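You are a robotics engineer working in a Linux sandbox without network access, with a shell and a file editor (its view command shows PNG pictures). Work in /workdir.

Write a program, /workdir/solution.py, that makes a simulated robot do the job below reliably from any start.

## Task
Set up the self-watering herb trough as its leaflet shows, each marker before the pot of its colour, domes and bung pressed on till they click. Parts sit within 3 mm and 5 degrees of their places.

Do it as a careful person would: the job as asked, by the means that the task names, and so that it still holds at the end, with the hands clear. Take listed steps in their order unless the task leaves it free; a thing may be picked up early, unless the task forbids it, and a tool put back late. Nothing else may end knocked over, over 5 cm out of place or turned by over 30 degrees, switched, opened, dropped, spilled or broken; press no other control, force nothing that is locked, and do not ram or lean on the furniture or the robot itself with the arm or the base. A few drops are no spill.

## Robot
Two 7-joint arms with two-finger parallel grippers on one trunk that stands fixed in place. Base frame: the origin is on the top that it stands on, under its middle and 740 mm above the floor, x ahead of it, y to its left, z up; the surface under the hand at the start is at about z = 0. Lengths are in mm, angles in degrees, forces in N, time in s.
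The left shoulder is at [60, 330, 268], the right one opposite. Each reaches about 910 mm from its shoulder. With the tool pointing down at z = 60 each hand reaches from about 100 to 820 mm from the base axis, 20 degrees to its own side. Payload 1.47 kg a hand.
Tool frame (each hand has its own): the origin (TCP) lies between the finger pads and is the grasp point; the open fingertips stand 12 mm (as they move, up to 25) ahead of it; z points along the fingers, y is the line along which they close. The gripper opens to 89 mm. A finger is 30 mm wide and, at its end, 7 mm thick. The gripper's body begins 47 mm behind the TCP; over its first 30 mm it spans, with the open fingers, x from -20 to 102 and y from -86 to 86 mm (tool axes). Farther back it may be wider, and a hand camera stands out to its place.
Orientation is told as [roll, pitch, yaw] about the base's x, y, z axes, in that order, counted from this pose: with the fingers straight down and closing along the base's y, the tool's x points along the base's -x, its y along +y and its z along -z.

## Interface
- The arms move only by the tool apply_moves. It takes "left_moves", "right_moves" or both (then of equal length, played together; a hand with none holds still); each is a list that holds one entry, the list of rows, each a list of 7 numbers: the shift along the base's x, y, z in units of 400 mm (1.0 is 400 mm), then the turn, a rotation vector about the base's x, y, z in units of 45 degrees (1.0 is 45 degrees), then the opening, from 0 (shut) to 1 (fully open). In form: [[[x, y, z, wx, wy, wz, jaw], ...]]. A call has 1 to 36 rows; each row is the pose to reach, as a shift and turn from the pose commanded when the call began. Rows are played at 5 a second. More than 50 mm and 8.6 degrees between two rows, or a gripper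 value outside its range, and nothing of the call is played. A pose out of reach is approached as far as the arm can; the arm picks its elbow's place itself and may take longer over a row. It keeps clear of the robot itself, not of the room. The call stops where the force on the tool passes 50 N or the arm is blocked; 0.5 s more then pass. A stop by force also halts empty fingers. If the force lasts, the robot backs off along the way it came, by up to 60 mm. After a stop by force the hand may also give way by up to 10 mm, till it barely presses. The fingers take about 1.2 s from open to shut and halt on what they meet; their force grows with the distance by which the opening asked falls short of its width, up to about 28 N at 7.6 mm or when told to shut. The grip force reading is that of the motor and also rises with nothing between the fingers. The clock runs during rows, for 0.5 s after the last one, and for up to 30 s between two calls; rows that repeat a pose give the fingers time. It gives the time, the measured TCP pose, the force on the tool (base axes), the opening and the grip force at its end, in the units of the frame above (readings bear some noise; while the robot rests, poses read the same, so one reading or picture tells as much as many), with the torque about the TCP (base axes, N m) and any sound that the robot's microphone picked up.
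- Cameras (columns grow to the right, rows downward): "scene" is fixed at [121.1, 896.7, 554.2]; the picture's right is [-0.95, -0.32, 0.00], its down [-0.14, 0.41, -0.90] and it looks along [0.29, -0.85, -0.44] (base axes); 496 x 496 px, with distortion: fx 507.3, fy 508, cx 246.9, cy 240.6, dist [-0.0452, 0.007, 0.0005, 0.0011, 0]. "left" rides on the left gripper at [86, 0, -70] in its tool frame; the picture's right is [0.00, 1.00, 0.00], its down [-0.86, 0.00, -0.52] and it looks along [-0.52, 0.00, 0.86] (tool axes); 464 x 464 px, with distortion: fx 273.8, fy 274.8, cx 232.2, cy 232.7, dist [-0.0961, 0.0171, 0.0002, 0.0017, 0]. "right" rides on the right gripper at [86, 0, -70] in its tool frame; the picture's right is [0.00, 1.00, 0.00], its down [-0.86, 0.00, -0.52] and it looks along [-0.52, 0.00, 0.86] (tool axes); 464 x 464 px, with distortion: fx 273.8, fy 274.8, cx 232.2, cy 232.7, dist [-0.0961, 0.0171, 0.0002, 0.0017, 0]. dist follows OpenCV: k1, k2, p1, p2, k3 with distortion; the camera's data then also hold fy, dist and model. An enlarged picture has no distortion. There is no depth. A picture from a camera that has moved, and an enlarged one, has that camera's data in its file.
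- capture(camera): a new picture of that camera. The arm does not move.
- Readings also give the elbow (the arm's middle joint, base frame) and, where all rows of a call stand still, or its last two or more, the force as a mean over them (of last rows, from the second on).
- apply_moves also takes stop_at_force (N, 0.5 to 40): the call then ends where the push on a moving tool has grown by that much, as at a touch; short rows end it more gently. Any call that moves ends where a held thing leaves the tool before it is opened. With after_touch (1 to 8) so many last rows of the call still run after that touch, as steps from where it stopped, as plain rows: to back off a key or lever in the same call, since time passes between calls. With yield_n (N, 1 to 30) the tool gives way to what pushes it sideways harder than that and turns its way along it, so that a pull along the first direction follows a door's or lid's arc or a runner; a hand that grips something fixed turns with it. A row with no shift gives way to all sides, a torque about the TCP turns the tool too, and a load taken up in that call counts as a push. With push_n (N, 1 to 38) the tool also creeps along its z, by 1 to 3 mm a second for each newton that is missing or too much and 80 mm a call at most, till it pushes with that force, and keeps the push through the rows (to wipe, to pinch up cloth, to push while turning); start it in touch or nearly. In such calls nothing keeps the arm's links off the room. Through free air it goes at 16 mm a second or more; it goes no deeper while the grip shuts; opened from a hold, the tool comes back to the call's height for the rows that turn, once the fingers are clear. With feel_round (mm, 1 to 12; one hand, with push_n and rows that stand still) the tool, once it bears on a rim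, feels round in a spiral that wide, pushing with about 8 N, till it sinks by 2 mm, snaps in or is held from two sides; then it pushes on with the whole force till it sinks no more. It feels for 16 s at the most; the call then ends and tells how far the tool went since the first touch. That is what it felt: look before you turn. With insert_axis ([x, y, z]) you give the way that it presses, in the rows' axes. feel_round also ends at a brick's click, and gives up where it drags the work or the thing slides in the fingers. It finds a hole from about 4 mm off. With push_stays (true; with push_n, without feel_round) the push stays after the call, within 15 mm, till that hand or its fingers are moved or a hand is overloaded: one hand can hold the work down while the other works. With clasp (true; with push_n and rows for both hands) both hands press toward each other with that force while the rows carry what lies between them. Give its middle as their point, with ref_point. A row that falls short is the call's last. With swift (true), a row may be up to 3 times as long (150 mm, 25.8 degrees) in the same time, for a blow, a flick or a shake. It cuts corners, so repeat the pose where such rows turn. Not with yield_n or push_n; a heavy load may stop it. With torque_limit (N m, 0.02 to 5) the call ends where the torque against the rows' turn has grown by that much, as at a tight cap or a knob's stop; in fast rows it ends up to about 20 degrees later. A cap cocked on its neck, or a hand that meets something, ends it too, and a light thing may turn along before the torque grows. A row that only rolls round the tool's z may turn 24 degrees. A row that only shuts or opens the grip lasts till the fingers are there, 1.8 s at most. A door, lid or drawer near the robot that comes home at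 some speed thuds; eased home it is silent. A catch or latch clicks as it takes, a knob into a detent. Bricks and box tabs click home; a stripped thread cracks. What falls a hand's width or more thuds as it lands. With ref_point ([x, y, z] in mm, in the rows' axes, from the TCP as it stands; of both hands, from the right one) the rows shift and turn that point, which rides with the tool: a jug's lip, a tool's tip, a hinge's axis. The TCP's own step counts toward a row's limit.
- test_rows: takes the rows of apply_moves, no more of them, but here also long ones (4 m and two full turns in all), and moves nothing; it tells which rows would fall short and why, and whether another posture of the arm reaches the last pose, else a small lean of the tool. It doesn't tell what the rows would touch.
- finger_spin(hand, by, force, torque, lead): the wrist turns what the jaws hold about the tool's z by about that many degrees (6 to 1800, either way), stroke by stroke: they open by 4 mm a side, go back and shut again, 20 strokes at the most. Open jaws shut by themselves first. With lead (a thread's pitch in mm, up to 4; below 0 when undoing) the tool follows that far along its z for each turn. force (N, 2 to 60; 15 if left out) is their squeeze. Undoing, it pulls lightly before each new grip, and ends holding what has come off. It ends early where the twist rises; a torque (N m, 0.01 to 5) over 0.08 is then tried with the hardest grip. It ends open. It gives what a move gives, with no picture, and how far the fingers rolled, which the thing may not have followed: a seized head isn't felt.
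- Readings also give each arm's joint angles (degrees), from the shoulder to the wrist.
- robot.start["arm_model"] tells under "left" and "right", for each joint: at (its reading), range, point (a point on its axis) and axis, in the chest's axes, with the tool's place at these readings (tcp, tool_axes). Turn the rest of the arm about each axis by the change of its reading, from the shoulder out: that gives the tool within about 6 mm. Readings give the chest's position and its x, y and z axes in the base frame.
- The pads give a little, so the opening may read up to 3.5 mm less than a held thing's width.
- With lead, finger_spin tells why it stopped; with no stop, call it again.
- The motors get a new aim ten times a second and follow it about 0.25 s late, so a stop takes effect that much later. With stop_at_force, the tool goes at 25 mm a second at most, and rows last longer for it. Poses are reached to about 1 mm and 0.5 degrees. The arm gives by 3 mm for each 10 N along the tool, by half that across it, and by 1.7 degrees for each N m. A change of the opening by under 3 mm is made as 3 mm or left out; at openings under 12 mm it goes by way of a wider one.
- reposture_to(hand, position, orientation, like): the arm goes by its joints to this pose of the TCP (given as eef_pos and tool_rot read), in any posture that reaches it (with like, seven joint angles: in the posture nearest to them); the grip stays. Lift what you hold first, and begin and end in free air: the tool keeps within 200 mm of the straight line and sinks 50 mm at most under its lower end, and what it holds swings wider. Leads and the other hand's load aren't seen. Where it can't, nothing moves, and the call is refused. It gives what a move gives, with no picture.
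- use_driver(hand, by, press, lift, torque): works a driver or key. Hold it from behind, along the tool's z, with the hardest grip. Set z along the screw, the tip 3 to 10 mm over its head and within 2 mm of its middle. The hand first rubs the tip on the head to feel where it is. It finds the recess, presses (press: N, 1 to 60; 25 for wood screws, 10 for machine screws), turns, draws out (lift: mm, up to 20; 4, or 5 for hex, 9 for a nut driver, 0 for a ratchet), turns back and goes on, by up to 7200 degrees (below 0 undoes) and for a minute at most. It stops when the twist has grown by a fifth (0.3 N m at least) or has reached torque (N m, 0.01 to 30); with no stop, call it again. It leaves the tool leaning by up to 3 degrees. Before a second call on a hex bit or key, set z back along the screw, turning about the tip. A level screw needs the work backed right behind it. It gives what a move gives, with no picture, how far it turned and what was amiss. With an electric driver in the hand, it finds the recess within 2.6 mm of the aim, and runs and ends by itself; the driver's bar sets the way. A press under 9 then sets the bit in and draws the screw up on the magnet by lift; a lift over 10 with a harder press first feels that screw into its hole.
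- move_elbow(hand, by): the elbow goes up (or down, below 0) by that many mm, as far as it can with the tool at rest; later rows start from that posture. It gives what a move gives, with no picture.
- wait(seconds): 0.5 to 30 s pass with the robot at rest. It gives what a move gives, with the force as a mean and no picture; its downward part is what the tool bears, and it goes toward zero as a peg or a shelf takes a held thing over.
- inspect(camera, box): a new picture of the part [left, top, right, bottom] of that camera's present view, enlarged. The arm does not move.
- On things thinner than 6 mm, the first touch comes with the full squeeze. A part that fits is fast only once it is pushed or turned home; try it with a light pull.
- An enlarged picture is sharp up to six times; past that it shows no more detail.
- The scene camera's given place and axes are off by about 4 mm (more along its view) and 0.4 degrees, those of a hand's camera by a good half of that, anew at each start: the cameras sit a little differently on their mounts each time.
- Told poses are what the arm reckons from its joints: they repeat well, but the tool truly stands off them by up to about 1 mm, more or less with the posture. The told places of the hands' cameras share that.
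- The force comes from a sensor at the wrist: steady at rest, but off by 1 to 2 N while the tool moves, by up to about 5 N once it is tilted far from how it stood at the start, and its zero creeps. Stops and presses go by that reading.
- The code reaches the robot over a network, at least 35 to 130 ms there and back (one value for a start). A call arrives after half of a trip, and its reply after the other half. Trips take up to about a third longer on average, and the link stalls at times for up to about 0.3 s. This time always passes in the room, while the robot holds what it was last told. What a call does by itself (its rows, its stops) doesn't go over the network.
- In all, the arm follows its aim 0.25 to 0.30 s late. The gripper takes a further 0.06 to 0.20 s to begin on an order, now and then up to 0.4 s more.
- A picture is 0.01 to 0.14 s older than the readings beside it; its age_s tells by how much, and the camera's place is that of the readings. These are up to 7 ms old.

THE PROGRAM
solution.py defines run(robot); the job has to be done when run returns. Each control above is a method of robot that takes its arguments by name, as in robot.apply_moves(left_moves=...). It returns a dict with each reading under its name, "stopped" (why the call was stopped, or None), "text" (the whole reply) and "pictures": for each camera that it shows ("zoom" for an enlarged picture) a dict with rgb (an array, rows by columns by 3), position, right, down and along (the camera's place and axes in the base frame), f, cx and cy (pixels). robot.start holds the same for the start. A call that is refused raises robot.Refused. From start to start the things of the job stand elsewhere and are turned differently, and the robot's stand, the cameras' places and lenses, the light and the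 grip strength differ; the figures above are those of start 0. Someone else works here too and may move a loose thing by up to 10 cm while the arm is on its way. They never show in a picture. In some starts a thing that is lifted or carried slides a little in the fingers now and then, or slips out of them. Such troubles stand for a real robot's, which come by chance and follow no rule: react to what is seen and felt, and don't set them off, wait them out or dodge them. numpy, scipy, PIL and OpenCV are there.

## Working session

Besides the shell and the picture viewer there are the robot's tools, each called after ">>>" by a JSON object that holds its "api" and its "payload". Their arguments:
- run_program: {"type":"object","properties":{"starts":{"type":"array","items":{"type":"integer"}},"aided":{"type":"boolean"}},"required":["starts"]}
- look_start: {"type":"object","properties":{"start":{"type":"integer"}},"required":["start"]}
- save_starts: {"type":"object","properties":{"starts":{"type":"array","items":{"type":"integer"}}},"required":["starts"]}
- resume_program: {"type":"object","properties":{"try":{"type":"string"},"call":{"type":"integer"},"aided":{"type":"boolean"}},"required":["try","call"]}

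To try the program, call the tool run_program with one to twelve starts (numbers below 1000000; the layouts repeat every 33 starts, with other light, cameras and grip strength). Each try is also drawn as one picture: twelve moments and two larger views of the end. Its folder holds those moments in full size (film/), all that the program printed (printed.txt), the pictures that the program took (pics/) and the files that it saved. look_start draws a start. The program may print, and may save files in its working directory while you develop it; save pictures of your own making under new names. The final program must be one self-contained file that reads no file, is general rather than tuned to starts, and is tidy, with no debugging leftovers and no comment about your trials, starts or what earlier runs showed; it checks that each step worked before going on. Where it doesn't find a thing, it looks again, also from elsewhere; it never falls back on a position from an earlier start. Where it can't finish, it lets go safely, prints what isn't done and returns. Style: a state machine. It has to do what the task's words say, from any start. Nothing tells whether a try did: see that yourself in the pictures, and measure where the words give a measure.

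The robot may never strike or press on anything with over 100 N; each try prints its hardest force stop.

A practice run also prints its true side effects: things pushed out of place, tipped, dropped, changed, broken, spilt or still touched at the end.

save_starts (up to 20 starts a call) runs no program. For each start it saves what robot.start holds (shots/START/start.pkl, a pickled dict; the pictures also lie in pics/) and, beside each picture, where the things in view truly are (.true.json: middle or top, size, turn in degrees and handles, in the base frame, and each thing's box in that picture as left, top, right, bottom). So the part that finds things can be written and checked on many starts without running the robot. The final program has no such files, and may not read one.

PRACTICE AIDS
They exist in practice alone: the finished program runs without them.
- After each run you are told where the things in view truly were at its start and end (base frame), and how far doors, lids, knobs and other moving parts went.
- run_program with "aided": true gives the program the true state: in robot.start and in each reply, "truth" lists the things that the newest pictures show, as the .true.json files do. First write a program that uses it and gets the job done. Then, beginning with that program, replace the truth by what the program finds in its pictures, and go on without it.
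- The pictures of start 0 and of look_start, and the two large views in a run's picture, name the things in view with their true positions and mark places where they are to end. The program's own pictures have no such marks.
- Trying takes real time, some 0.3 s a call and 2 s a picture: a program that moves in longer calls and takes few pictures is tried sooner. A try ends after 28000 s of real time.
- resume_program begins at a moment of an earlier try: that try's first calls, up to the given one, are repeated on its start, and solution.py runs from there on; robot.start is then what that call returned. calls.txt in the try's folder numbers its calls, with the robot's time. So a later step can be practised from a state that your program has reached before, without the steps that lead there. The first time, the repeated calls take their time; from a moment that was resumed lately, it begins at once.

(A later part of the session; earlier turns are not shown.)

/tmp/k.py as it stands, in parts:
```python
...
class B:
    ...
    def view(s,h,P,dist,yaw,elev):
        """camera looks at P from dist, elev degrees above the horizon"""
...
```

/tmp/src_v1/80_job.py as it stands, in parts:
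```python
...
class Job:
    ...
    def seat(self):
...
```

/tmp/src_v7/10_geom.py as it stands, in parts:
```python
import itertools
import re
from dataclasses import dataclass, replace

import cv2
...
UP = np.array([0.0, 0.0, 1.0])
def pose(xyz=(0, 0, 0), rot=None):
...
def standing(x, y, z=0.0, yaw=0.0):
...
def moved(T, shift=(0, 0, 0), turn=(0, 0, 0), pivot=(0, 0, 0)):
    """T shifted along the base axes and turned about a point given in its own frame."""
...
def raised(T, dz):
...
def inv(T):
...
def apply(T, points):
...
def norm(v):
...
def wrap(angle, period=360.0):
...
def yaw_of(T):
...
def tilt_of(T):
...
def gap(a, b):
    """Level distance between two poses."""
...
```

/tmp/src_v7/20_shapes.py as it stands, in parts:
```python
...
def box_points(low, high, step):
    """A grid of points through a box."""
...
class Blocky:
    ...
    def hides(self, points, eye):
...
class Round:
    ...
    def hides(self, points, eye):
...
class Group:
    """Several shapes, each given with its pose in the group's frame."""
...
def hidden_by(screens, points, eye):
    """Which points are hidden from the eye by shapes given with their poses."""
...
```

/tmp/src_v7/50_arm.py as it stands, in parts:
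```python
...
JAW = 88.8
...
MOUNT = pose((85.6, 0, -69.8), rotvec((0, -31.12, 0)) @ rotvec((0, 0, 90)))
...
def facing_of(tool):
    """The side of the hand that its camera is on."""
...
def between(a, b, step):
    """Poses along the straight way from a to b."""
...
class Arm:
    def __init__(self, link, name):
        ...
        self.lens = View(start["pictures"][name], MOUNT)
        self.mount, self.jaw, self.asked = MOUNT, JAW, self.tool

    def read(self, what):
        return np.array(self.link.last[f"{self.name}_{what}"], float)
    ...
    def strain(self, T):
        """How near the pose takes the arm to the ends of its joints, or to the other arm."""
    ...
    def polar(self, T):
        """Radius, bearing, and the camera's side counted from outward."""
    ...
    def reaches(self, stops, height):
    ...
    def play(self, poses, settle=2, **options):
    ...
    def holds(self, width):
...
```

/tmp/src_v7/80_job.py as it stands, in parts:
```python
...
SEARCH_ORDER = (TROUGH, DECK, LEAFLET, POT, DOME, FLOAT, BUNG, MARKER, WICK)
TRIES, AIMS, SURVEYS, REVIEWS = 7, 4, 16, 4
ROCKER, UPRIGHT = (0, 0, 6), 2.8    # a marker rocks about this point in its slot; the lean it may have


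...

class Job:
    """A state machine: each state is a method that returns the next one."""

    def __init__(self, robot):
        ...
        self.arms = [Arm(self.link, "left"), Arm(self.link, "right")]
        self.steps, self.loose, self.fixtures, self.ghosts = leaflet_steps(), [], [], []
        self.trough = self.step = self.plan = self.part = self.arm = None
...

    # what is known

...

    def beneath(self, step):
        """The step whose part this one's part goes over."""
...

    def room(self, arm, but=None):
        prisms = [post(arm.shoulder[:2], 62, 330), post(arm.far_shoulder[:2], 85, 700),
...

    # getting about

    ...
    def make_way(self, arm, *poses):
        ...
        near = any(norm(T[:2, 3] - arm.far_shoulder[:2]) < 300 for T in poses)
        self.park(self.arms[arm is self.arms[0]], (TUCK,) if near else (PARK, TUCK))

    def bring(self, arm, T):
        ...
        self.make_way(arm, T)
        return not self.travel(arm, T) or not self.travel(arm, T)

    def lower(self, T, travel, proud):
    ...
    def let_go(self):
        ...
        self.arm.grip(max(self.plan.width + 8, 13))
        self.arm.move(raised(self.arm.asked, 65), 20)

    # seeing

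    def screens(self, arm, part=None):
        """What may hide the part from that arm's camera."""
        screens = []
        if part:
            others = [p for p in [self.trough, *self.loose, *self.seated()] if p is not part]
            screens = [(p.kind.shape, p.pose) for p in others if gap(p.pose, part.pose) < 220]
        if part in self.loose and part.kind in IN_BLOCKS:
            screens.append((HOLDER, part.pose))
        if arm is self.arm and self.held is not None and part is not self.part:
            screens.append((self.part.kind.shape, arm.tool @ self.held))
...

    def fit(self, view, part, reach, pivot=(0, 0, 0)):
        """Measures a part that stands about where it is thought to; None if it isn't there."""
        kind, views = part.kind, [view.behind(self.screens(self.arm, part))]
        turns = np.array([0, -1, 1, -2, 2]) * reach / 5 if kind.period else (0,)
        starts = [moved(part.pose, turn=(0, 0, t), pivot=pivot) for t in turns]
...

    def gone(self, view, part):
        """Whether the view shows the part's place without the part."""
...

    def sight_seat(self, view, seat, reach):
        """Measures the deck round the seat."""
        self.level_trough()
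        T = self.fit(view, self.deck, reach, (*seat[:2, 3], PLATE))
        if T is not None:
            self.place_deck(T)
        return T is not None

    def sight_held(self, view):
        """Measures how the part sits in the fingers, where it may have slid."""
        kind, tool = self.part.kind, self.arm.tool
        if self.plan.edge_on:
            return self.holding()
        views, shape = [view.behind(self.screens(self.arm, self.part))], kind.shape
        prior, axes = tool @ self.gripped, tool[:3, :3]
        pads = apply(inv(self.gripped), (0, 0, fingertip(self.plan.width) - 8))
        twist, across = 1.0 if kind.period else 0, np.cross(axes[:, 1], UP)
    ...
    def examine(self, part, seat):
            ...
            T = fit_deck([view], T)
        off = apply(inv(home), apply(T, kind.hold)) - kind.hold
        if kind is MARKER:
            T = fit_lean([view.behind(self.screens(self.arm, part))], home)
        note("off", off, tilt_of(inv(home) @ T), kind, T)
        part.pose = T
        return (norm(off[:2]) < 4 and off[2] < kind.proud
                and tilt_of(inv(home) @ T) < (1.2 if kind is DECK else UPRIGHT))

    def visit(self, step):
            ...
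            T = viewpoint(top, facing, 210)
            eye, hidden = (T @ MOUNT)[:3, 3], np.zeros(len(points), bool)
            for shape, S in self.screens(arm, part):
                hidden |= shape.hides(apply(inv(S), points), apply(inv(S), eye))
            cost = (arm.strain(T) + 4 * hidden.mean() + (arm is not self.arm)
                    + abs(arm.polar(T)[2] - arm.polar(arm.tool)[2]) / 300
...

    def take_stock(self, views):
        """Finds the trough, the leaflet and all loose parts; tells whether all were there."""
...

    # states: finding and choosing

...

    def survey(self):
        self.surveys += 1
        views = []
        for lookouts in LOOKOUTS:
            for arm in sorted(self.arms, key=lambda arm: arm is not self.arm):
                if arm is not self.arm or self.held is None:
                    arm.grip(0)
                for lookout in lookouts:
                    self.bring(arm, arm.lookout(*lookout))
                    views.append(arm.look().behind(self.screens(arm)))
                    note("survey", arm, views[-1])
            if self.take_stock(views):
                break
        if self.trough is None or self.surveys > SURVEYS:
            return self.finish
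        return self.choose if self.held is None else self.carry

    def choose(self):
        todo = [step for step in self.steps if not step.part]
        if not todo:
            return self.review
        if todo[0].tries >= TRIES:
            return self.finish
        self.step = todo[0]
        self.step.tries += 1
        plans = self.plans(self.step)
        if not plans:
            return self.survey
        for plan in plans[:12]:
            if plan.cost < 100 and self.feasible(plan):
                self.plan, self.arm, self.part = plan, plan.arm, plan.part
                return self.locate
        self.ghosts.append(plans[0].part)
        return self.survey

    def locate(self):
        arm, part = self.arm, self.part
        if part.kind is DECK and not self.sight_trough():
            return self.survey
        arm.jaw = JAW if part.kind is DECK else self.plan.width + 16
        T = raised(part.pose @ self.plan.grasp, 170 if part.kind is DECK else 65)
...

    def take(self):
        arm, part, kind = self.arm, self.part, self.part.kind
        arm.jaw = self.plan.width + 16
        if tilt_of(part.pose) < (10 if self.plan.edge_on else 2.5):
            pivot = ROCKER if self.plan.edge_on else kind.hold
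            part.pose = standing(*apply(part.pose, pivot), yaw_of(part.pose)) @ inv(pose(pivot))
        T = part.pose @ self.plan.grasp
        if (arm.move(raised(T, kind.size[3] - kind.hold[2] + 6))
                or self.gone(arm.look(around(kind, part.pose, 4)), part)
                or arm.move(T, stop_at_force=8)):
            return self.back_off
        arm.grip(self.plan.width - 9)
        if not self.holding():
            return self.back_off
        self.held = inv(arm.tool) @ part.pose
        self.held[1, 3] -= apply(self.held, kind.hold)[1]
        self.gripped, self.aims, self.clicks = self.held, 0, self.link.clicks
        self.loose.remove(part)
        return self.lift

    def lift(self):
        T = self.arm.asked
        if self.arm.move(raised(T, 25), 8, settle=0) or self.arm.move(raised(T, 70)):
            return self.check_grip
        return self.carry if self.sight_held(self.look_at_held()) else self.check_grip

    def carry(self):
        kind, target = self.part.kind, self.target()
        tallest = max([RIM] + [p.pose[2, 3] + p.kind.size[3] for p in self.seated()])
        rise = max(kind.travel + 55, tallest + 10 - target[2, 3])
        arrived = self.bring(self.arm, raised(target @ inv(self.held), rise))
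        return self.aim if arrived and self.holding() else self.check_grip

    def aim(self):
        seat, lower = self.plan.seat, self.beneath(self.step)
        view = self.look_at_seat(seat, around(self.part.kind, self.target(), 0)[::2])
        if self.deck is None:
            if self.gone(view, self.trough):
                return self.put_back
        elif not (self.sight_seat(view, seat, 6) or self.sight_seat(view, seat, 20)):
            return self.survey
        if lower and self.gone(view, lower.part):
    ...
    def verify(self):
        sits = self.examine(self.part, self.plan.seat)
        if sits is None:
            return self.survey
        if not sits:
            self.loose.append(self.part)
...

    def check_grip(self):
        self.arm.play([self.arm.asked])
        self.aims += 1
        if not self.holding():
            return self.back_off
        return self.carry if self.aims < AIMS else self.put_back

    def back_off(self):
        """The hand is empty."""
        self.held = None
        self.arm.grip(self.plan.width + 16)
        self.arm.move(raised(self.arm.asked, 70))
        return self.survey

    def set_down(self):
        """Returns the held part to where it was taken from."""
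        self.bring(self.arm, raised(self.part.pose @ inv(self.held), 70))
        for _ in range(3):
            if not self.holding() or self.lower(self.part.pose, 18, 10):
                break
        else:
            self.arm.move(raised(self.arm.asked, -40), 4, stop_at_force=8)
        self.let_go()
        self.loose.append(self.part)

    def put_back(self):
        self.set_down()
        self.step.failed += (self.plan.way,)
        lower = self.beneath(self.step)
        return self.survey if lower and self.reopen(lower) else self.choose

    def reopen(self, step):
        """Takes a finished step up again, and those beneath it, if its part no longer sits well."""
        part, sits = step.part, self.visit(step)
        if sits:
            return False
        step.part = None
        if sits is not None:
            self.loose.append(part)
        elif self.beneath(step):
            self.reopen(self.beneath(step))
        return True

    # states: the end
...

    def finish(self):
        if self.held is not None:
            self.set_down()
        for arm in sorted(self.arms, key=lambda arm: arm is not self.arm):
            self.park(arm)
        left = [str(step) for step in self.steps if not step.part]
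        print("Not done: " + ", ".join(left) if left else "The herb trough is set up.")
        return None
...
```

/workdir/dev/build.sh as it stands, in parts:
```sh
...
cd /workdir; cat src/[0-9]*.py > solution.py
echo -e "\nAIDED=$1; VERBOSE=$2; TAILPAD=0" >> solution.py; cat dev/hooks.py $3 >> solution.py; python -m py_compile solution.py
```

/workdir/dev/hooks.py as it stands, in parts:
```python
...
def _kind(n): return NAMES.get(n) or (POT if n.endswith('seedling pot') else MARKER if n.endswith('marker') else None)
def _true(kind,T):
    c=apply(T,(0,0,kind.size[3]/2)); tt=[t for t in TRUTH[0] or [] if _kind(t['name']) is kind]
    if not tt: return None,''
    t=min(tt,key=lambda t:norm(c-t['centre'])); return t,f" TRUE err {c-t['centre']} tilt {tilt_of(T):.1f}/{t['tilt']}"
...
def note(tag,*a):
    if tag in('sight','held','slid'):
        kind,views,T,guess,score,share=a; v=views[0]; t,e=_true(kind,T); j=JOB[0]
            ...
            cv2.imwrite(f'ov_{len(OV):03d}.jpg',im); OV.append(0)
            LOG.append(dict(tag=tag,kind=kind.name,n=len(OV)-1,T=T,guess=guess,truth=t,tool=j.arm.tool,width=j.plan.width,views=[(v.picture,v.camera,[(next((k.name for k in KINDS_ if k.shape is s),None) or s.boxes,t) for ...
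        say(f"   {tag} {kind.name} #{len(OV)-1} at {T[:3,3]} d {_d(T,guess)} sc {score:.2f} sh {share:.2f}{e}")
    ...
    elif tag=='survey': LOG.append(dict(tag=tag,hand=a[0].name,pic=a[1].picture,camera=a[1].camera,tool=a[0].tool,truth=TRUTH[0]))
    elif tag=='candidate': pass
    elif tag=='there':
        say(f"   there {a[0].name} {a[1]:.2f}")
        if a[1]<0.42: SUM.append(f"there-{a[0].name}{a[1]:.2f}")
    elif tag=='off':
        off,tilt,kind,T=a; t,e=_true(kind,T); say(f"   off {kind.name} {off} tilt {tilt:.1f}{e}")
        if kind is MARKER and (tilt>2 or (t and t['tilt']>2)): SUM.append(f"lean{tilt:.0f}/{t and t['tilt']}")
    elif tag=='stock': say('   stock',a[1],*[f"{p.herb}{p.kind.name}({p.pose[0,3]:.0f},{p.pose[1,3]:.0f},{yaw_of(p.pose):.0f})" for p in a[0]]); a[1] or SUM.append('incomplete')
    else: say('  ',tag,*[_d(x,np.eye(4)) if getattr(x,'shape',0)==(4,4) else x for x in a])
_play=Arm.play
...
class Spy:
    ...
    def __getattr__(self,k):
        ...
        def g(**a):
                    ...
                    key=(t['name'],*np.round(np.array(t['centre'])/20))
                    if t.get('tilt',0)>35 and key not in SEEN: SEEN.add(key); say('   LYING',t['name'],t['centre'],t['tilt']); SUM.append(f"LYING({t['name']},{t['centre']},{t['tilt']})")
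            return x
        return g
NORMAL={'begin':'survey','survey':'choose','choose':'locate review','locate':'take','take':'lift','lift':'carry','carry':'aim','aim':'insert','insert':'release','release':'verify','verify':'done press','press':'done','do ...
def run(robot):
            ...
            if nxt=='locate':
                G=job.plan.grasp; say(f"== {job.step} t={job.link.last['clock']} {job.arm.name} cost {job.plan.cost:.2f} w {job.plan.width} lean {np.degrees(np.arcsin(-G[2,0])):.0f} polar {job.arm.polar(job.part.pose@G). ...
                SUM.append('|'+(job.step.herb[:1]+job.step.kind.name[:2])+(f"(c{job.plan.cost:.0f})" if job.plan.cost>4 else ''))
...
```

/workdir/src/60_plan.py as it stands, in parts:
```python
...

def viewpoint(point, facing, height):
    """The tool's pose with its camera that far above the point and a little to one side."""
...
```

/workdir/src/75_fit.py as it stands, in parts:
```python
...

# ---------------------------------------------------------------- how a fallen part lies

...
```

```bash
cd /workdir; python - <<'E'
p='src/80_job.py'; s=open(p).read()
def rep(a,b,n=1):
    global s
    assert s.count(a)==n,(a,s.count(a)); s=s.replace(a,b)
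def cut(a,b,new):
    global s
    i=s.index(a); j=s.index(b,i); s=s[:i]+new+s[j:]
rep('''TRIES, AIMS, SURVEYS, REVIEWS = 7, 4, 16, 4
ROCKER, UPRIGHT = (0, 0, 6), 2.8    # a marker rocks about this point in its slot; the lean it may have
''','''PATCH_RADII = {WICK: 14, FLOAT: 14, BUNG: 16, MARKER: 16, POT: 28, DOME: 28}
TRIES, AIMS, SURVEYS, REVIEWS = 14, 4, 30, 4
UPRIGHT = 2.8    # the lean that a part may have in its seat
''')
rep('''

class Job:''','''

def alike(a, b):
    return (a.kind, a.herb) == (b.kind, b.herb)


class Job:''')
cut('''        self.steps, self.loose, self.fixtures, self.ghosts''','''    # what is known''','''        self.steps, self.loose, self.fixtures = leaflet_steps(), [], []
        self.ghosts, self.searched = [], []  # where parts were wrongly expected, and sought in vain
        self.views = self.first_views = None
        self.trough = self.step = self.plan = self.part = self.arm = None
        self.held = self.gripped = None      # the part's pose in the tool's frame: seen, and as taken
        self.giving = self.offered = None    # during a hand-over: the giver's plan, and the part
        self.surveys = self.reviews = self.aims = self.clicks = 0

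''')
rep('''    def beneath(self''','''    def todo(self):
        return [step for step in self.steps if not step.part]

    def missing(self, step):
        return sum(alike(p, step) for p in self.loose) < sum(alike(s, step) for s in self.todo())

    def mislay(self, part):
        self.loose.remove(part)
        self.ghosts.append(part)

    def beneath(self''')
cut("    def room(self","    # getting about",'''    def other(self, arm):
        return self.arms[arm is self.arms[0]]

    def prisms(self, arm, but):
        prisms = [post((0, 0), 2000, -1), post(arm.shoulder[:2], 62, 330), post(arm.far_shoulder[:2], 85, 700),
                  post((0, 0), 47, 70), post((0, 0), 30, 700), *self.fixtures]
        parts = [p for p in (self.trough, *self.loose, *self.seated()[1:]) if p not in (None, but)]
        return prisms + [prism for p in parts for prism in prisms_of(p)]

    def room(self, arm, but=None):
        prisms = self.prisms(arm, but)
        if self.giving:
            prisms += hand_prisms(self.giving.arm)
        if self.deck and but and but.lying:
            prisms += deck_prisms(self.deck.pose)
        return Room(prisms)

    def rooms(self, but=None):
        return {arm: self.room(arm, but) for arm in self.arms}

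    def holding(self):
        return self.arm.holds(self.plan.width)

    # planning

    def plans(self, step):
        """The ways to do the step, best first; a part that has fallen comes before its like."""
        parts, arms = [p for p in self.loose if alike(p, step)], self.arms
        if self.giving:
            parts, arms = [self.offered], [self.other(self.giving.arm)]
        plans = []
        for part, arm in itertools.product(parts, arms):
            here, there = self.room(arm, part), Room(self.prisms(arm, part))
            plans += (plans_to_raise(arm, here, part) if part.lying
                      else plans_for(arm, here, there, part, self.base(), step.seat))
        return sorted((plan for plan in plans if plan.cost < 100),
                      key=lambda plan: plan.cost + 3 * step.failed.count(plan.way) - 10 * plan.part.fallen)

    def feasible(self, plan):
        stops = [plan.short_by(0), handing_poses(plan)[1] if plan.hands_over
                 else self.base() @ plan.seat @ plan.grasp]
        self.make_way(plan.arm, *stops)
        if plan.arm.leaning:
            self.park(plan.arm)
        return plan.arm.reaches(stops, min(stops[1][2, 3] + plan.part.kind.travel + 60, 260))

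''')
rep('''        self.park(self.arms[arm is self.arms[0]], (TUCK,) if near else (PARK, TUCK))
''','''        if not self.giving:
            self.park(self.other(arm), (TUCK,) if near else (PARK, TUCK))
''')
rep('''        return not self.travel(arm, T) or not self.travel(arm, T)
''','''        for _ in range(2):
            if not self.travel(arm, T):
                return True
            if self.held is not None and not self.holding():
                break
        return False
''')
rep('''        self.arm.move(raised(self.arm.asked, 65), 20)
''','''        self.arm.move(raised(self.arm.asked, 65), 20)

    def end_giving(self):
        """The giver draws back from the hand-over, with the part or without it."""
        plan, self.giving = self.giving, None
        T, ready = handing_poses(plan)
        plan.arm.play(between(plan.arm.asked, T @ pose(-55 * UP), 15) + between(T @ pose(-55 * UP), ready, 30))
''')
rep('''        if part in self.loose and part.kind in IN_BLOCKS:
            screens.append((HOLDER, part.pose))
''','''        if part in self.loose and part.kind in IN_BLOCKS and not part.fallen:
            screens.append((HOLDER, part.pose))
        if self.giving:
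            screens.append(self.giving.arm.fingers())
''')
cut("    def fit(self","    def gone",'''    def fit(self, view, part, reach, pivot=(0, 0, 0)):
        return fit_standing(view.behind(self.screens(self.arm, part)), part, reach, pivot)

''')
cut("    def sight_seat","    def sight_held",'''    def sight_seat(self, view, seat, reach):
        """Measures the deck round the seat; at the domes, which hide it, along with all that is on it."""
        self.level_trough()
        pivot = (*seat[:2, 3], PLATE)
        if self.step.kind is DOME or any(part.kind is DOME for part in self.seated()):
            back = inv(self.deck.pose)
            shape = Group([(p.kind.shape, back @ p.pose) for p in (self.trough, *self.seated())])
            whole = Part(replace(DECK, shape=shape), self.deck.pose)
            T = fit_standing(view.behind(self.screens(self.arm)), whole, reach, pivot)
        else:
            T = self.fit(view, self.deck, reach, pivot)
        if T is not None:
            self.place_deck(T)
        return T is not None

''')
rep('''            eye, hidden = (T @ MOUNT)[:3, 3], np.zeros(len(points), bool)
            for shape, S in self.screens(arm, part):
                hidden |= shape.hides(apply(inv(S), points), apply(inv(S), eye))
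''','''            hidden = hidden_by(self.screens(arm, part), points, (T @ MOUNT)[:3, 3])
''')
cut("    def take_stock","    # states: finding",'''    def take_stock(self):
        """Finds the trough, the leaflet and the loose parts that stand; tells whether all were there."""
        chart, found, complete = Chart(self.views, self.feet()), [], True
        kept = [p for p in self.loose if p.fallen or overlap(p, self.trough)] if self.trough else []
        wanted = [(TROUGH, ""), (LEAFLET, "")] + [
            (step.kind, step.herb) for step in self.todo() if step is not self.step or self.held is None]
        for p in kept:
            wanted.remove((p.kind, p.herb))
        if any(p.kind is DECK for p in kept):
            wanted.remove((TROUGH, ""))
            found.append(self.trough)
        for kind, herb in sorted(dict.fromkeys(wanted), key=lambda w: SEARCH_ORDER.index(w[0])):
            ghosts = [p.pose for p in self.ghosts if p.kind is kind]
            parts = chart.find(kind, herb, wanted.count((kind, herb)), found + kept * (kind is not TROUGH), ghosts)
            found += parts
            complete &= len(parts) == wanted.count((kind, herb))
        self.loose = kept + [p for p in found if p.kind not in (TROUGH, LEAFLET)]
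        known = [T for T, _ in self.fixtures]
        for p in found:
            if all(gap(p.pose, T) > 6 for T in known):
                self.fixtures += fixed_prisms(p, found)
            if p.kind is TROUGH:
                front = yaw_of(self.trough.pose) if self.trough else -90
                p.pose = standing(*p.pose[:3, 3], front + wrap(yaw_of(p.pose) - front, 180))
                self.trough = p
                self.level_trough()
        note("stock", found, complete)
        return complete

    def leads_to(self, step):
        """Where a missing part may lie: where it was last expected, then at patches of its colour."""
        kind, leads = step.kind, [p for p in self.ghosts[::-1] if alike(p, step)]
        if kind in PATCH_RADII:
            now, earlier = (Chart(views, self.feet()) for views in (self.views, self.first_views))
            tone = "glass" if kind is DOME else step.herb or kind.name
            leads += [Part(kind, standing(*xy), step.herb) for xy in now.patches(tone, PATCH_RADII[kind], earlier)]
        tall = Room([post((0, 0), 47, 70)] + [prism for prism in self.fixtures if prism[1][3] > 60])
        for lead in leads:
            known = [p for p in self.loose + self.seated() + self.searched if p.tone == lead.tone]
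            if (all(norm((lead.middle - p.middle)[:2]) > 30 for p in known)
                    and not tall.crowding(lead.middle[None], 2, 1)):
                yield lead

    def study(self, lead):
        """Looks for a part near the lead, from all round, and tells whether it lies there."""
        kind, high = lead.kind, overlap(lead, self.trough)
        point = np.array([*lead.middle[:2], 15 + high * (75 if kind is DOME else 40)])
        reach, height = (190, 300) if kind is DECK else (85, 190)
        self.arm, poses = plan_study(self.rooms(), point, height)
        self.arm.grip(0)
        views = []
        for T in poses:
            self.bring(self.arm, T)
            views.append(self.arm.look(point + box_points((-reach, -reach, 0), (reach, reach, 0), reach)))
        known = [p for p in self.loose + self.seated() if p.kind is kind]
        found = [part for part in fits_near(views, self.screens(self.arm, lead), self.arm.wood, lead)
                 if all(norm(part.middle - p.middle) > 12 for p in known)]
        note("study", lead, views, found)
        self.loose += found[:1]
        self.searched += [] if found else [lead]
        return bool(found)

''')
cut("    def survey","    def take(",'''    def survey(self):
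        if self.giving:
            return self.withdraw
        self.surveys += 1
        self.views = []
        for lookouts in LOOKOUTS:
            for arm in sorted(self.arms, key=lambda arm: arm is not self.arm):
                if arm is not self.arm or self.held is None:
                    arm.grip(0)
                for lookout in lookouts:
                    self.bring(arm, arm.lookout(*lookout))
                    self.views.append(arm.look().behind(self.screens(arm)))
                    note("survey", arm, self.views[-1])
                arm.wood = np.median([wood_in(view) for view in self.views[-len(lookouts):]], 0)
            if self.take_stock():
                break
        self.first_views = self.first_views or self.views
        if self.trough is None or self.surveys > SURVEYS:
            return self.finish
        if self.held is not None:
            return self.check_grip
        return self.hunt if self.missing(self.todo()[0]) else self.choose

    def hunt(self):
        for lead in itertools.islice(self.leads_to(self.todo()[0]), 4):
            if self.study(lead):
                break
        return self.choose

    def choose(self):
        if not self.todo():
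            return self.review
        self.step = self.todo()[0]
        self.step.tries += 1
        if self.step.tries > TRIES:
            return self.finish
        for plan in self.plans(self.step)[:12]:
            if self.feasible(plan):
                self.plan, self.arm, self.part = plan, plan.arm, plan.part
                return self.locate
        for part in [p for p in self.loose if alike(p, self.step)] if not self.giving else []:
            self.mislay(part)
        return self.survey

    def locate(self):
        arm, part, plan = self.arm, self.part, self.plan
        if part.kind is DECK and not part.fallen and not self.sight_trough():
            return self.survey
        arm.jaw = JAW if part.kind is DECK else plan.spread
        T = plan.short_by(170 if part.kind is DECK else 65)
        if plan.edge_on:
            T = min((moved(T, T[:3, 1] * side) for side in (-60, 60)),
                    key=lambda T: arm.strain(T) + self.room(arm).crowding(apply(T, hand_points(20)), 20, 1))
        if not self.bring(arm, T):
            self.step.failed += (plan.way,)
            return self.choose
        if self.sight(part):
            return self.take
        self.mislay(part)
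        return self.survey

    # states: moving a part

''')
cut("    def take(","    def carry",'''    def take(self):
        arm, part, plan, kind = self.arm, self.part, self.plan, self.part.kind
        arm.jaw = plan.spread
        if tilt_of(part.pose) < (10 if plan.edge_on else 2.5):
            pivot = ROCKER if plan.edge_on else kind.hold
            part.pose = standing(*apply(part.pose, pivot), yaw_of(part.pose)) @ inv(pose(pivot))
        T = plan.short_by(0)
        if (arm.move(plan.short_by(kind.size[1] + 18 if plan.hands_over else kind.size[3] - kind.hold[2] + 6))
                or self.gone(arm.look(around(kind, part.pose, 4)), part)):
            return self.back_off
        if arm.move(T, stop_at_force=5 if plan.hands_over else 8):
            if norm((arm.tool - T)[:3, 3]) > 5 or not plan.hands_over:
                return self.back_off
            arm.move(arm.asked @ pose(-0.7 * UP))
        arm.grip(plan.width - 9)
        if not self.holding():
            return self.back_off
        self.held = inv(arm.tool) @ part.pose
        self.held[1, 3] -= (self.held @ plan.grasp)[1, 3]
        self.gripped, self.aims, self.clicks = self.held, 0, self.link.clicks
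        self.loose.remove(part)
        if self.step.home is None or not (part.fallen or overlap(part, self.trough)):
            self.step.home = standing(*part.pose[:2, 3], IN_HOLDER * (kind in IN_BLOCKS), yaw_of(part.pose))
        if self.giving:
            self.giving.arm.grip(self.giving.width + 24)
            self.end_giving()
        return self.lift

    def lift(self):
        T, way = self.arm.asked, UP if self.plan.hands_over else self.part.pose[:3, 2]
        if self.arm.move(moved(T, 25 * way), 8, settle=0) or self.arm.move(moved(T, 25 * way + 45 * UP)):
            return self.check_grip
        if self.plan.hands_over:
            return self.offer
        return self.carry if self.sight_held(self.look_at_held()) else self.check_grip

    def offer(self):
        """Stands a part that lay upright in the air, for the other hand to take."""
        T, ready = handing_poses(self.plan)
        if not self.bring(self.arm, ready) or self.arm.move(T, 25) or not self.holding():
            return self.check_grip
        kind = self.part.kind
        self.offered = Part(kind, righted(kind, self.arm.tool @ self.held), self.part.herb, fallen=True)
        self.giving, self.held = self.plan, None
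        self.loose.append(self.offered)
        return self.receive

    def receive(self):
        """Measures the part that is held out, with the cameras of both hands."""
        part, giver = self.offered, self.giving.arm
        self.arm, kind = self.other(giver), part.kind
        self.arm.grip(0)
        views = []
        for turn in (60, -60):
            top = apply(part.pose, 2 * kind.middle)
            self.bring(self.arm, viewpoint(top, facing_of(giver.tool) + turn * self.arm.side, 160))
            views.append(self.arm.look(around(kind, part.pose, 20)).behind([giver.fingers()]))
        views.append(giver.look(around(kind, part.pose, 20)))
        T = fit_freely(views, kind, part.pose)
        note("offered", kind, views, T, part.pose, match(views, kind.shape, T), 0)
        if match(views, kind.shape, T) < 0.3 or not giver.holds(self.giving.width):
            return self.withdraw
        part.pose = T
        return self.choose

''')
rep('''        elif not (self.sight_seat(view, seat, 6) or self.sight_seat(view, seat, 20)):
''','''        elif not (self.sight_seat(view, seat, 6) or self.sight_seat(self.arm.look(), seat, 20)):
''')
rep('''        if sits is None:
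            return self.survey
        if not sits:''','''        if sits is None:
            return self.choose if self.study(self.part) else self.survey
        if not sits:''')
cut("    def check_grip","    def put_back",'''    def check_grip(self):
        self.arm.play([self.arm.asked])
        self.aims += 1
        if not self.holding():
            return self.recover
        if self.aims >= AIMS:
            return self.put_back
        return self.offer if self.plan.hands_over else self.carry

    def back_off(self):
        """The hand didn't get hold of the part."""
        arm, part = self.arm, self.part
        arm.grip(self.plan.spread)
        arm.move(self.plan.short_by(70), 20)
        if part.fallen:
            self.step.failed += (self.plan.way,)
            self.loose.remove(part)
        return self.choose if part.fallen and not self.giving and self.study(part) else self.survey

    def recover(self):
        """The part has left the hand."""
        lead = Part(self.part.kind, self.arm.tool @ self.held, self.part.herb)
        self.held, self.searched = None, []
        self.arm.grip(self.plan.spread)
        self.arm.move(raised(self.arm.asked, 70))
        return self.choose if self.study(lead) else self.survey

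    def withdraw(self):
        """Breaks a hand-over off; the giver has the part again."""
        self.park(self.other(self.giving.arm))
        self.loose = [p for p in self.loose if p is not self.offered]
        self.plan, self.arm, self.part = self.giving, self.giving.arm, self.giving.part
        self.held = inv(self.plan.grasp)
        self.end_giving()
        return self.check_grip

    def set_down(self):
        """Returns the held part to the table; one that lay is laid down again."""
        if not self.plan.hands_over:
            self.part.pose, self.part.fallen = self.step.home, False
        self.bring(self.arm, raised(self.part.pose @ inv(self.held), 70))
        for _ in range(3):
            if not self.holding() or self.lower(self.part.pose, 18, 10):
                break
        else:
            self.arm.move(raised(self.arm.asked, -40), 4, stop_at_force=8)
        self.let_go()
        self.loose.append(self.part)

''')
rep('''        elif self.beneath(step):
            self.reopen(self.beneath(step))
        return True
''','''        elif not self.study(part) and self.beneath(step):
            self.reopen(self.beneath(step))
        return True
''')
rep('''    def finish(self):
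''','''    def finish(self):
        if self.giving:
            self.withdraw()
''')
rep('''        left = [str(step) for step in self.steps if not step.part]
''','''        left = [str(step) for step in self.todo()]
''')
open(p,'w').write(s)
p='src/50_arm.py'; s=open(p).read()
rep("        self.mount, self.jaw, self.asked = MOUNT, JAW, self.tool\n","        self.mount, self.jaw, self.asked = MOUNT, JAW, self.tool\n        self.wood = None    # the table's tone in this hand's camera\n")
open(p,'w').write(s)
E
grep -n "def reopen" -A16 src/80_job.py
```

```text
661:    def reopen(self, step):
662-        """Takes a finished step up again, and those beneath it, if its part no longer sits well."""
663-        part, sits = step.part, self.visit(step)
664-        if sits:
665-            return False
666-        step.part = None
667-        if sits is not None:
668-            self.loose.append(part)
669-        elif not self.study(part) and self.beneath(step):
670-            self.reopen(self.beneath(step))
671-        return True
672-
673-    # states: the end
674-
675-    def review(self):
676-        self.reviews += 1
677-        shown = [step for step in self.steps if step.kind in (FLOAT, BUNG, MARKER, DOME)]
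```

```bash
cd /workdir; python - <<'E'
p='src/80_job.py'; s=open(p).read()
def rep(a,b,n=1):
    global s
    assert s.count(a)==n,(a,s.count(a)); s=s.replace(a,b)
def cut(a,b,new):
    global s
    i=s.index(a); j=s.index(b,i); s=s[:i]+new+s[j:]
cut('''        wanted = [(TROUGH, ""), (LEAFLET, "")] + [''','''        self.loose = kept''','''        todo = [step for step in self.todo() if step is not self.step or self.held is None]
        wanted = Counter([(TROUGH, ""), (LEAFLET, "")] + [(step.kind, step.herb) for step in todo])
        wanted -= Counter((p.kind, p.herb) for p in kept)
        if any(p.kind is DECK for p in kept):
            found.append(self.trough)
            del wanted[TROUGH, ""]
        for kind, herb in sorted(wanted, key=lambda w: SEARCH_ORDER.index(w[0])):
            ghosts = [p.pose for p in self.ghosts if p.kind is kind]
            parts = chart.find(kind, herb, wanted[kind, herb], found + kept * (kind is not TROUGH), ghosts)
            found += parts
            complete &= len(parts) == wanted[kind, herb]
''')
rep('''        off = apply(inv(home), apply(T, kind.hold)) - kind.hold
        if kind is MARKER:
            T = fit_lean([view.behind(self.screens(self.arm, part))], home)
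        note("off", off, tilt_of(inv(home) @ T), kind, T)
        part.pose = T
        return (norm(off[:2]) < 4 and off[2] < kind.proud
                and tilt_of(inv(home) @ T) < (1.2 if kind is DECK else UPRIGHT))
''','''        if kind is MARKER and near_seat(kind, T, home):
            T = fit_lean([view.behind(self.screens(self.arm, part))], home)
        note("off", apply(inv(home), apply(T, kind.hold)) - kind.hold, tilt_of(inv(home) @ T), kind, T)
        part.pose = T
        return sits_well(kind, T, home)

    def seek(self, part, seat):
        """Looks all round a seat that seems empty; tells of the part as examine does."""
        found = self.study(part)
        if found is None:
            return None
        part.pose, part.fallen = found.pose, True
        return sits_well(part.kind, part.pose, self.base() @ seat)
''')
rep('''UPRIGHT = 2.8    # the lean that a part may have in its seat
''','')
rep('''        """Looks for a part near the lead, from all round, and tells whether it lies there."""''','''        """Looks for a part near the lead, from all round; returns it as it lies there, or None."""''')
rep('''        self.loose += found[:1]
        self.searched += [] if found else [lead]
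        return bool(found)
''','''        return found[0] if found else None

    def track_down(self, leads):
        """Follows the leads till one gives the part; tells whether one did."""
        for lead in leads:
            part = self.study(lead)
            if part:
                self.loose.append(part)
                return True
            self.searched.append(lead)
        return False
''')
rep('''        for lead in itertools.islice(self.leads_to(self.todo()[0]), 4):
            if self.study(lead):
                break
''','''        self.track_down(itertools.islice(self.leads_to(self.todo()[0]), 4))
''')
rep('''        if sits is None:
            return self.choose if self.study(self.part) else self.survey
''','''        if sits is None:
            sits = self.seek(self.part, self.plan.seat)
        if sits is None:
            return self.survey
''')
rep("not self.giving and self.study(part) else","not self.giving and self.track_down([part]) else")
rep("return self.choose if self.study(lead) else self.survey","return self.choose if self.track_down([lead]) else self.survey")
cut('''        part, sits = step.part, self.visit(step)''','''    # states: the end''','''        part, sits = step.part, self.visit(step)
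        step.part = None
        if sits is None:
            sits = self.seek(part, step.seat)
        if sits:
            step.part = part
            return False
        if sits is not None:
            self.loose.append(part)
        if self.beneath(step):
            self.reopen(self.beneath(step))
        return True

''')
rep('''            self.part.pose, self.part.fallen = self.step.home, False
''','''            self.part.pose = plan_rest(self.arm, self.room(self.arm), self.part.kind, self.held, self.step.home)
            self.part.fallen = False
''')
open(p,'w').write(s)
p='src/10_geom.py'; s=open(p).read()
rep("import re\n","import re\nfrom collections import Counter\n")
open(p,'w').write(s)
p='src/75_fit.py'; s=open(p).read()
rep('''# ---------------------------------------------------------------- how a fallen''','''def near_seat(kind, T, home):
    off = apply(inv(home) @ T, kind.hold) - kind.hold
    return norm(off[:2]) < 4 and off[2] < kind.proud


def sits_well(kind, T, home):
    alike_round = kind is not DECK or abs(wrap(yaw_of(T) - yaw_of(home))) < 4
    return near_seat(kind, T, home) and tilt_of(inv(home) @ T) < (1.2 if kind is DECK else 2.8) and alike_round


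# ---------------------------------------------------------------- how a fallen''')
rep('''    alike_round = kind is not DECK or abs(wrap(yaw_of(T) - yaw_of(home))) < 4
    return near_seat(kind, T, home) and tilt_of(inv(home) @ T) < (1.2 if kind is DECK else 2.8) and alike_round
''','''    return (near_seat(kind, T, home) and tilt_of(inv(home) @ T) < (1.2 if kind is DECK else 2.8)
            and (not kind.period or abs(wrap(yaw_of(T) - yaw_of(home), kind.period)) < 5))
''')
open(p,'w').write(s)
p='src/60_plan.py'; s=open(p).read()
rep('''def viewpoint(''','''def plan_rest(arm, room, kind, held, home):
    """Where to put the held part down: where it came from, else on a free stretch of the table."""
    hand, options = hand_points(kind.width + 8), []
    spots = [standing(*arm.lookout(radius, bearing, 0)[:2, 3]) for radius in (260, 340, 420)
             for bearing in range(-60, 31, 15)]
    for spot, yaw in itertools.product([home, *spots], range(0, 360, kind.period or 45)):
        T = spot @ standing(0, 0, 0, yaw)
        cost = arm.strain(T @ inv(held)) + room.crowding(apply(T @ inv(held), hand), 14, 0.3)
        if spot is not home:
            cost += 20 + room.crowding(apply(T, part_points(kind)), 30, 0.3)
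        options.append((cost, T))
    return min(options, key=lambda option: option[0])[1]


def viewpoint(''')
open(p,'w').write(s)

p='dev/hooks.py'; s=open(p).read()
rep("if tag in('sight','held','slid'):","if tag in('sight','held','slid','offered'):")
rep("    elif tag=='candidate': pass\n","""    elif tag=='candidate': pass
    elif tag=='fit':
        if a[2]>0.35: say(f"     fit {a[0].name} {apply(a[1],a[0].middle)} tilt {tilt_of(a[1]):.0f} e {a[2]:.2f} hue {a[3]:.2f} low {a[4]:.1f}")
    elif tag=='study':
        lead,views,found=a; im=np.hstack([cv2.resize(_draw(v,[(p.kind.shape,p.pose,(255,0,255)) for p in found[:1]]),(464,464)) for v in views])
        cv2.imwrite(f'ov_{len(OV):03d}.jpg',im); OV.append(0)
        LOG.append(dict(tag=tag,kind=lead.kind.name,herb=lead.herb,n=len(OV)-1,lead=lead.pose,truth=TRUTH[0],wood=JOB[0].arm.wood,views=[(v.picture,v.camera,[(s.boxes,t) for s,t in v.screens]) for v in views]))
        say(f"   study {lead.kind.name} #{len(OV)-1} near {lead.middle} ->",*[f"{p.middle} {_true(p.kind,p.pose)[1]} tilt {tilt_of(p.pose):.0f}" for p in found[:1]]); SUM.append('study'+('+' if found else '-'))
""")
rep("next((k.name for k in KINDS_ if k.shape is s),None) or s.boxes","next((k.name for k in KINDS_ if k.shape is s),None) or s.boxes")
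rep("def _true(kind,T):\n","def _true(kind,T):\n    kind=next(k for k in KINDS_ if k.name==kind.name)\n")
rep("lean {np.degrees(np.arcsin(-G[2,0])):.0f} polar {job.arm.polar(job.part.pose@G).round()} {job.arm.polar(job.target()@G).round()}","lean {job.plan.lean} polar {job.arm.polar(job.part.pose@G).round()} {'RAISE' if job.plan.hands_over else job.arm.polar(job.target()@G).round()}")
rep("'straighten':'release'}","'offer':'receive','receive':'choose','hunt':'choose'}")
rep("t['tilt']>35" if False else "say('   LYING',t['name'],t['centre'],t['tilt']); SUM.append(f\"LYING({t['name']},{t['centre']},{t['tilt']})\")","say('   LYING',t['name'],t['centre'],t['tilt']); t['centre'][2]<140 and SUM.append(f\"LYING({t['name'][-6:]},{[int(x) for x in t['centre']]},{t['tilt']})\")")
open(p,'w').write(s)
E
grep -n "^==\|>>>\|LYING" runs/024_start116/log.txt | head -20; grep -n "^==\|>>>\|LYING" runs/025_start128/log.txt | tail -22 | cut -c1-150; tail -3 runs/024_start116/calls.txt;  tail -3 runs/025_start128/calls.txt
```

```text
3:== basil marker t=431.0 right cost 2.53 w 2.8 lean 15 polar [193. -14. -79.] [544.  65.  22.] q [-27. -34.   1. 119.   1.  95.  -1.]
8:  >>> carry -> check_grip t=455.2
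9:  >>> check_grip -> back_off t=456.4
10:  >>> back_off -> survey t=459.6
11:   LYING basil marker [350.0, -424.0, 2.0] 90
14:  >>> choose -> survey t=547.6
17:  >>> choose -> survey t=636.4
20:  >>> choose -> survey t=724.2
23:  >>> choose -> survey t=813.2
26:  >>> survey -> finish t=902.8
23:== wick t=100.4 left cost 0.48 w 14 lean -0 polar [288. -13.  13.] [389. -59.  -2.] q [-43. -14.  -2. 103.  -0.  90.   0.]
41:== wick t=135.9 left cost 0.55 w 14 lean -0 polar [307. -22.  22.] [466. -62.   1.] q [-43. -13.  -2. 103.  -0.  91.   0.]
59:== wick t=171.4 right cost 0.60 w 14 lean -0 polar [572.  60.   0.] [296.  36.  -7.] q [-42. -13.  -3. 103.  -0.  91.   0.]
77:== float t=203.1 right cost 0.55 w 12 lean -0 polar [531.  57.   3.] [290.  23.   6.] q [  6. -33.  30. 157.  19.  54.  -8.]
95:== bung t=229.9 right cost 1.96 w 32 lean -0 polar [494. -19.   4.] [243.  26. -12.] q [ -1. -35.  25. 157.  16.  56. -18.]
119:== basil pot t=278.3 left cost 0.46 w 60 lean -0 polar [290.   9.   6.] [391. -59.  -2.] q [-43. -14.  -1. 103.  -0.  90.   0.]
137:== mint pot t=313.5 left cost 1.43 w 60 lean 20 polar [151. -31.   1.] [473. -62.   1.] q [-42. -14.  -3. 103.  -1.  91.   1.]
155:== thyme pot t=349.2 right cost 0.61 w 60 lean -0 polar [593.  45.  -0.] [297.  36.  38.] q [-44. -13.  -1. 103.  -0.  91.   0.]
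158:  >>> locate -> survey t=357.0
161:== thyme pot t=410.5 left cost 0.69 w 60 lean -0 polar [491. -21.   6.] [540. -64.   3.] q [-28. -34.   2. 119.   1.  95.  -1.]
179:== basil marker t=449.3 right cost 1.57 w 2.8 lean -0 polar [322. -44. -41.] [347.  64.  39.] q [-111.  -18.   -3.  106.   -1.   91.    1.]
192:== mint marker t=489.4 right cost 1.63 w 2.8 lean -0 polar [228. -17. -70.] [290.  55.  49.] q [-44. -14.  -1. 103.  -0.  91.   0.]
206:== thyme marker t=520.2 right cost 1.54 w 2.8 lean -0 polar [268. -33. -52.] [246.  42.  61.] q [ 36. -35.  18. 156.  12.  59. -60.]
219:== dome t=558.8 right cost 0.51 w 16 lean -0 polar [378. -15.  -0.] [383.  58.   1.] q [ 35. -45.   5. 163.   4.  62. -67.]
226:  >>> carry -> check_grip t=580.4
227:  >>> check_grip -> back_off t=581.6
228:  >>> back_off -> survey t=584.8
229:   LYING seedling dome [516.0, -395.0, 26.0] 133
233:== dome t=680.5 right cost 0.57 w 16 lean -0 polar [474. -32.   2.] [385.  58.   1.] q [-40. -14.  -4. 103.  -1.  91.   1.]
251:== dome t=713.8 right cost 0.63 w 16 lean 10 polar [185. -88.  -2.] [338.  49.  -5.] q [-41. -14.  -4. 103.  -1.  91.   1.]
272:  >>> choose -> survey t=753.3
275:  >>> survey -> finish t=836.0
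539 902.9 s capture
540 911.6 s apply_moves
541 912.5 s reposture_to
488 836.0 s capture
489 843.7 s apply_moves
490 844.6 s reposture_to
```

```bash
cd /workdir; awk '$2<=460{n=$1} END{print n}' runs/024_start116/calls.txt; awk '$2<=753.4{n=$1} END{print n}' runs/025_start128/calls.txt; dev/rs.sh 9 10
```

```text
281
438
```

>>> {"api": "resume_program", "payload": {"try": "024_start116", "call": 281, "aided": true}}

```text
start 116: the program ran to its end; ended at 795 s after 183 calls; force stops 0; side effects: none; picture: runs/029_start116/film.png
truly, at the start (base frame, mm): stoneware trough middle [327.0, 52.0, 27.0], turned -94.0 degrees; trough deck middle [480.0, 25.0, 10.0], turned -90.0 degrees; basil seedling pot middle [69.0, 97.0, 38.0], turned 139.0 degrees; basil marker middle [248.0, -371.0, 29.0], turned -94.0 degrees; mint seedling pot middle [440.0, 322.0, 38.0], turned -26.0 degrees; mint marker middle [259.0, -212.0, 29.0], turned -94.0 degrees; wick stick middle [296.0, 331.0, 39.0], turned -92.0 degrees; thyme seedling pot middle [301.0, 554.0, 38.0], turned -32.0 degrees; thyme marker middle [253.0, -291.0, 29.0], turned -94.0 degrees; level float middle [294.0, 281.0, 48.0], turned -92.0 degrees; seedling dome middle [374.0, -366.0, 32.0], turned -15.0 degrees; seedling dome middle [344.0, -165.0, 32.0], turned -107.0 degrees; seedling dome middle [91.0, -218.0, 32.0], turned -143.0 degrees; filler bung middle [211.0, -45.0, 11.0], turned -36.0 degrees; wick block middle [296.0, 356.0, 11.0], turned -92.0 degrees; herb trough leaflet middle [647.0, 66.0, 133.0], turned -90.0 degrees
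truly, at the end (base frame, mm): stoneware trough middle [327.0, 52.0, 27.0], turned -94.0 degrees; trough deck middle [328.0, 52.0, 50.0], turned -94.0 degrees; basil seedling pot middle [349.0, 152.0, 86.0], turned 89.0 degrees; basil marker middle [295.0, 156.0, 72.0], turned 87.0 degrees; mint seedling pot middle [345.0, 73.0, 86.0], turned -90.0 degrees; mint marker middle [260.0, -212.0, 29.0], turned -94.0 degrees; thyme seedling pot middle [339.0, -4.0, 86.0], turned -141.0 degrees; thyme marker middle [254.0, -291.0, 29.0], turned -94.0 degrees; level float middle [347.0, -68.0, 51.0], turned -127.0 degrees; seedling dome middle [374.0, -366.0, 32.0], turned -15.0 degrees; seedling dome middle [344.0, -165.0, 32.0], turned -107.0 degrees; seedling dome middle [91.0, -218.0, 32.0], turned -143.0 degrees; filler bung middle [300.0, -63.0, 51.0], turned -56.0 degrees
The herb trough is set up.
LYING(marker,[439, 177, 2],90) |bma locate>survey |bma locate>survey incomplete incomplete survey>hunt study+ |bma lift>offer |bma leans [0] real 281
```

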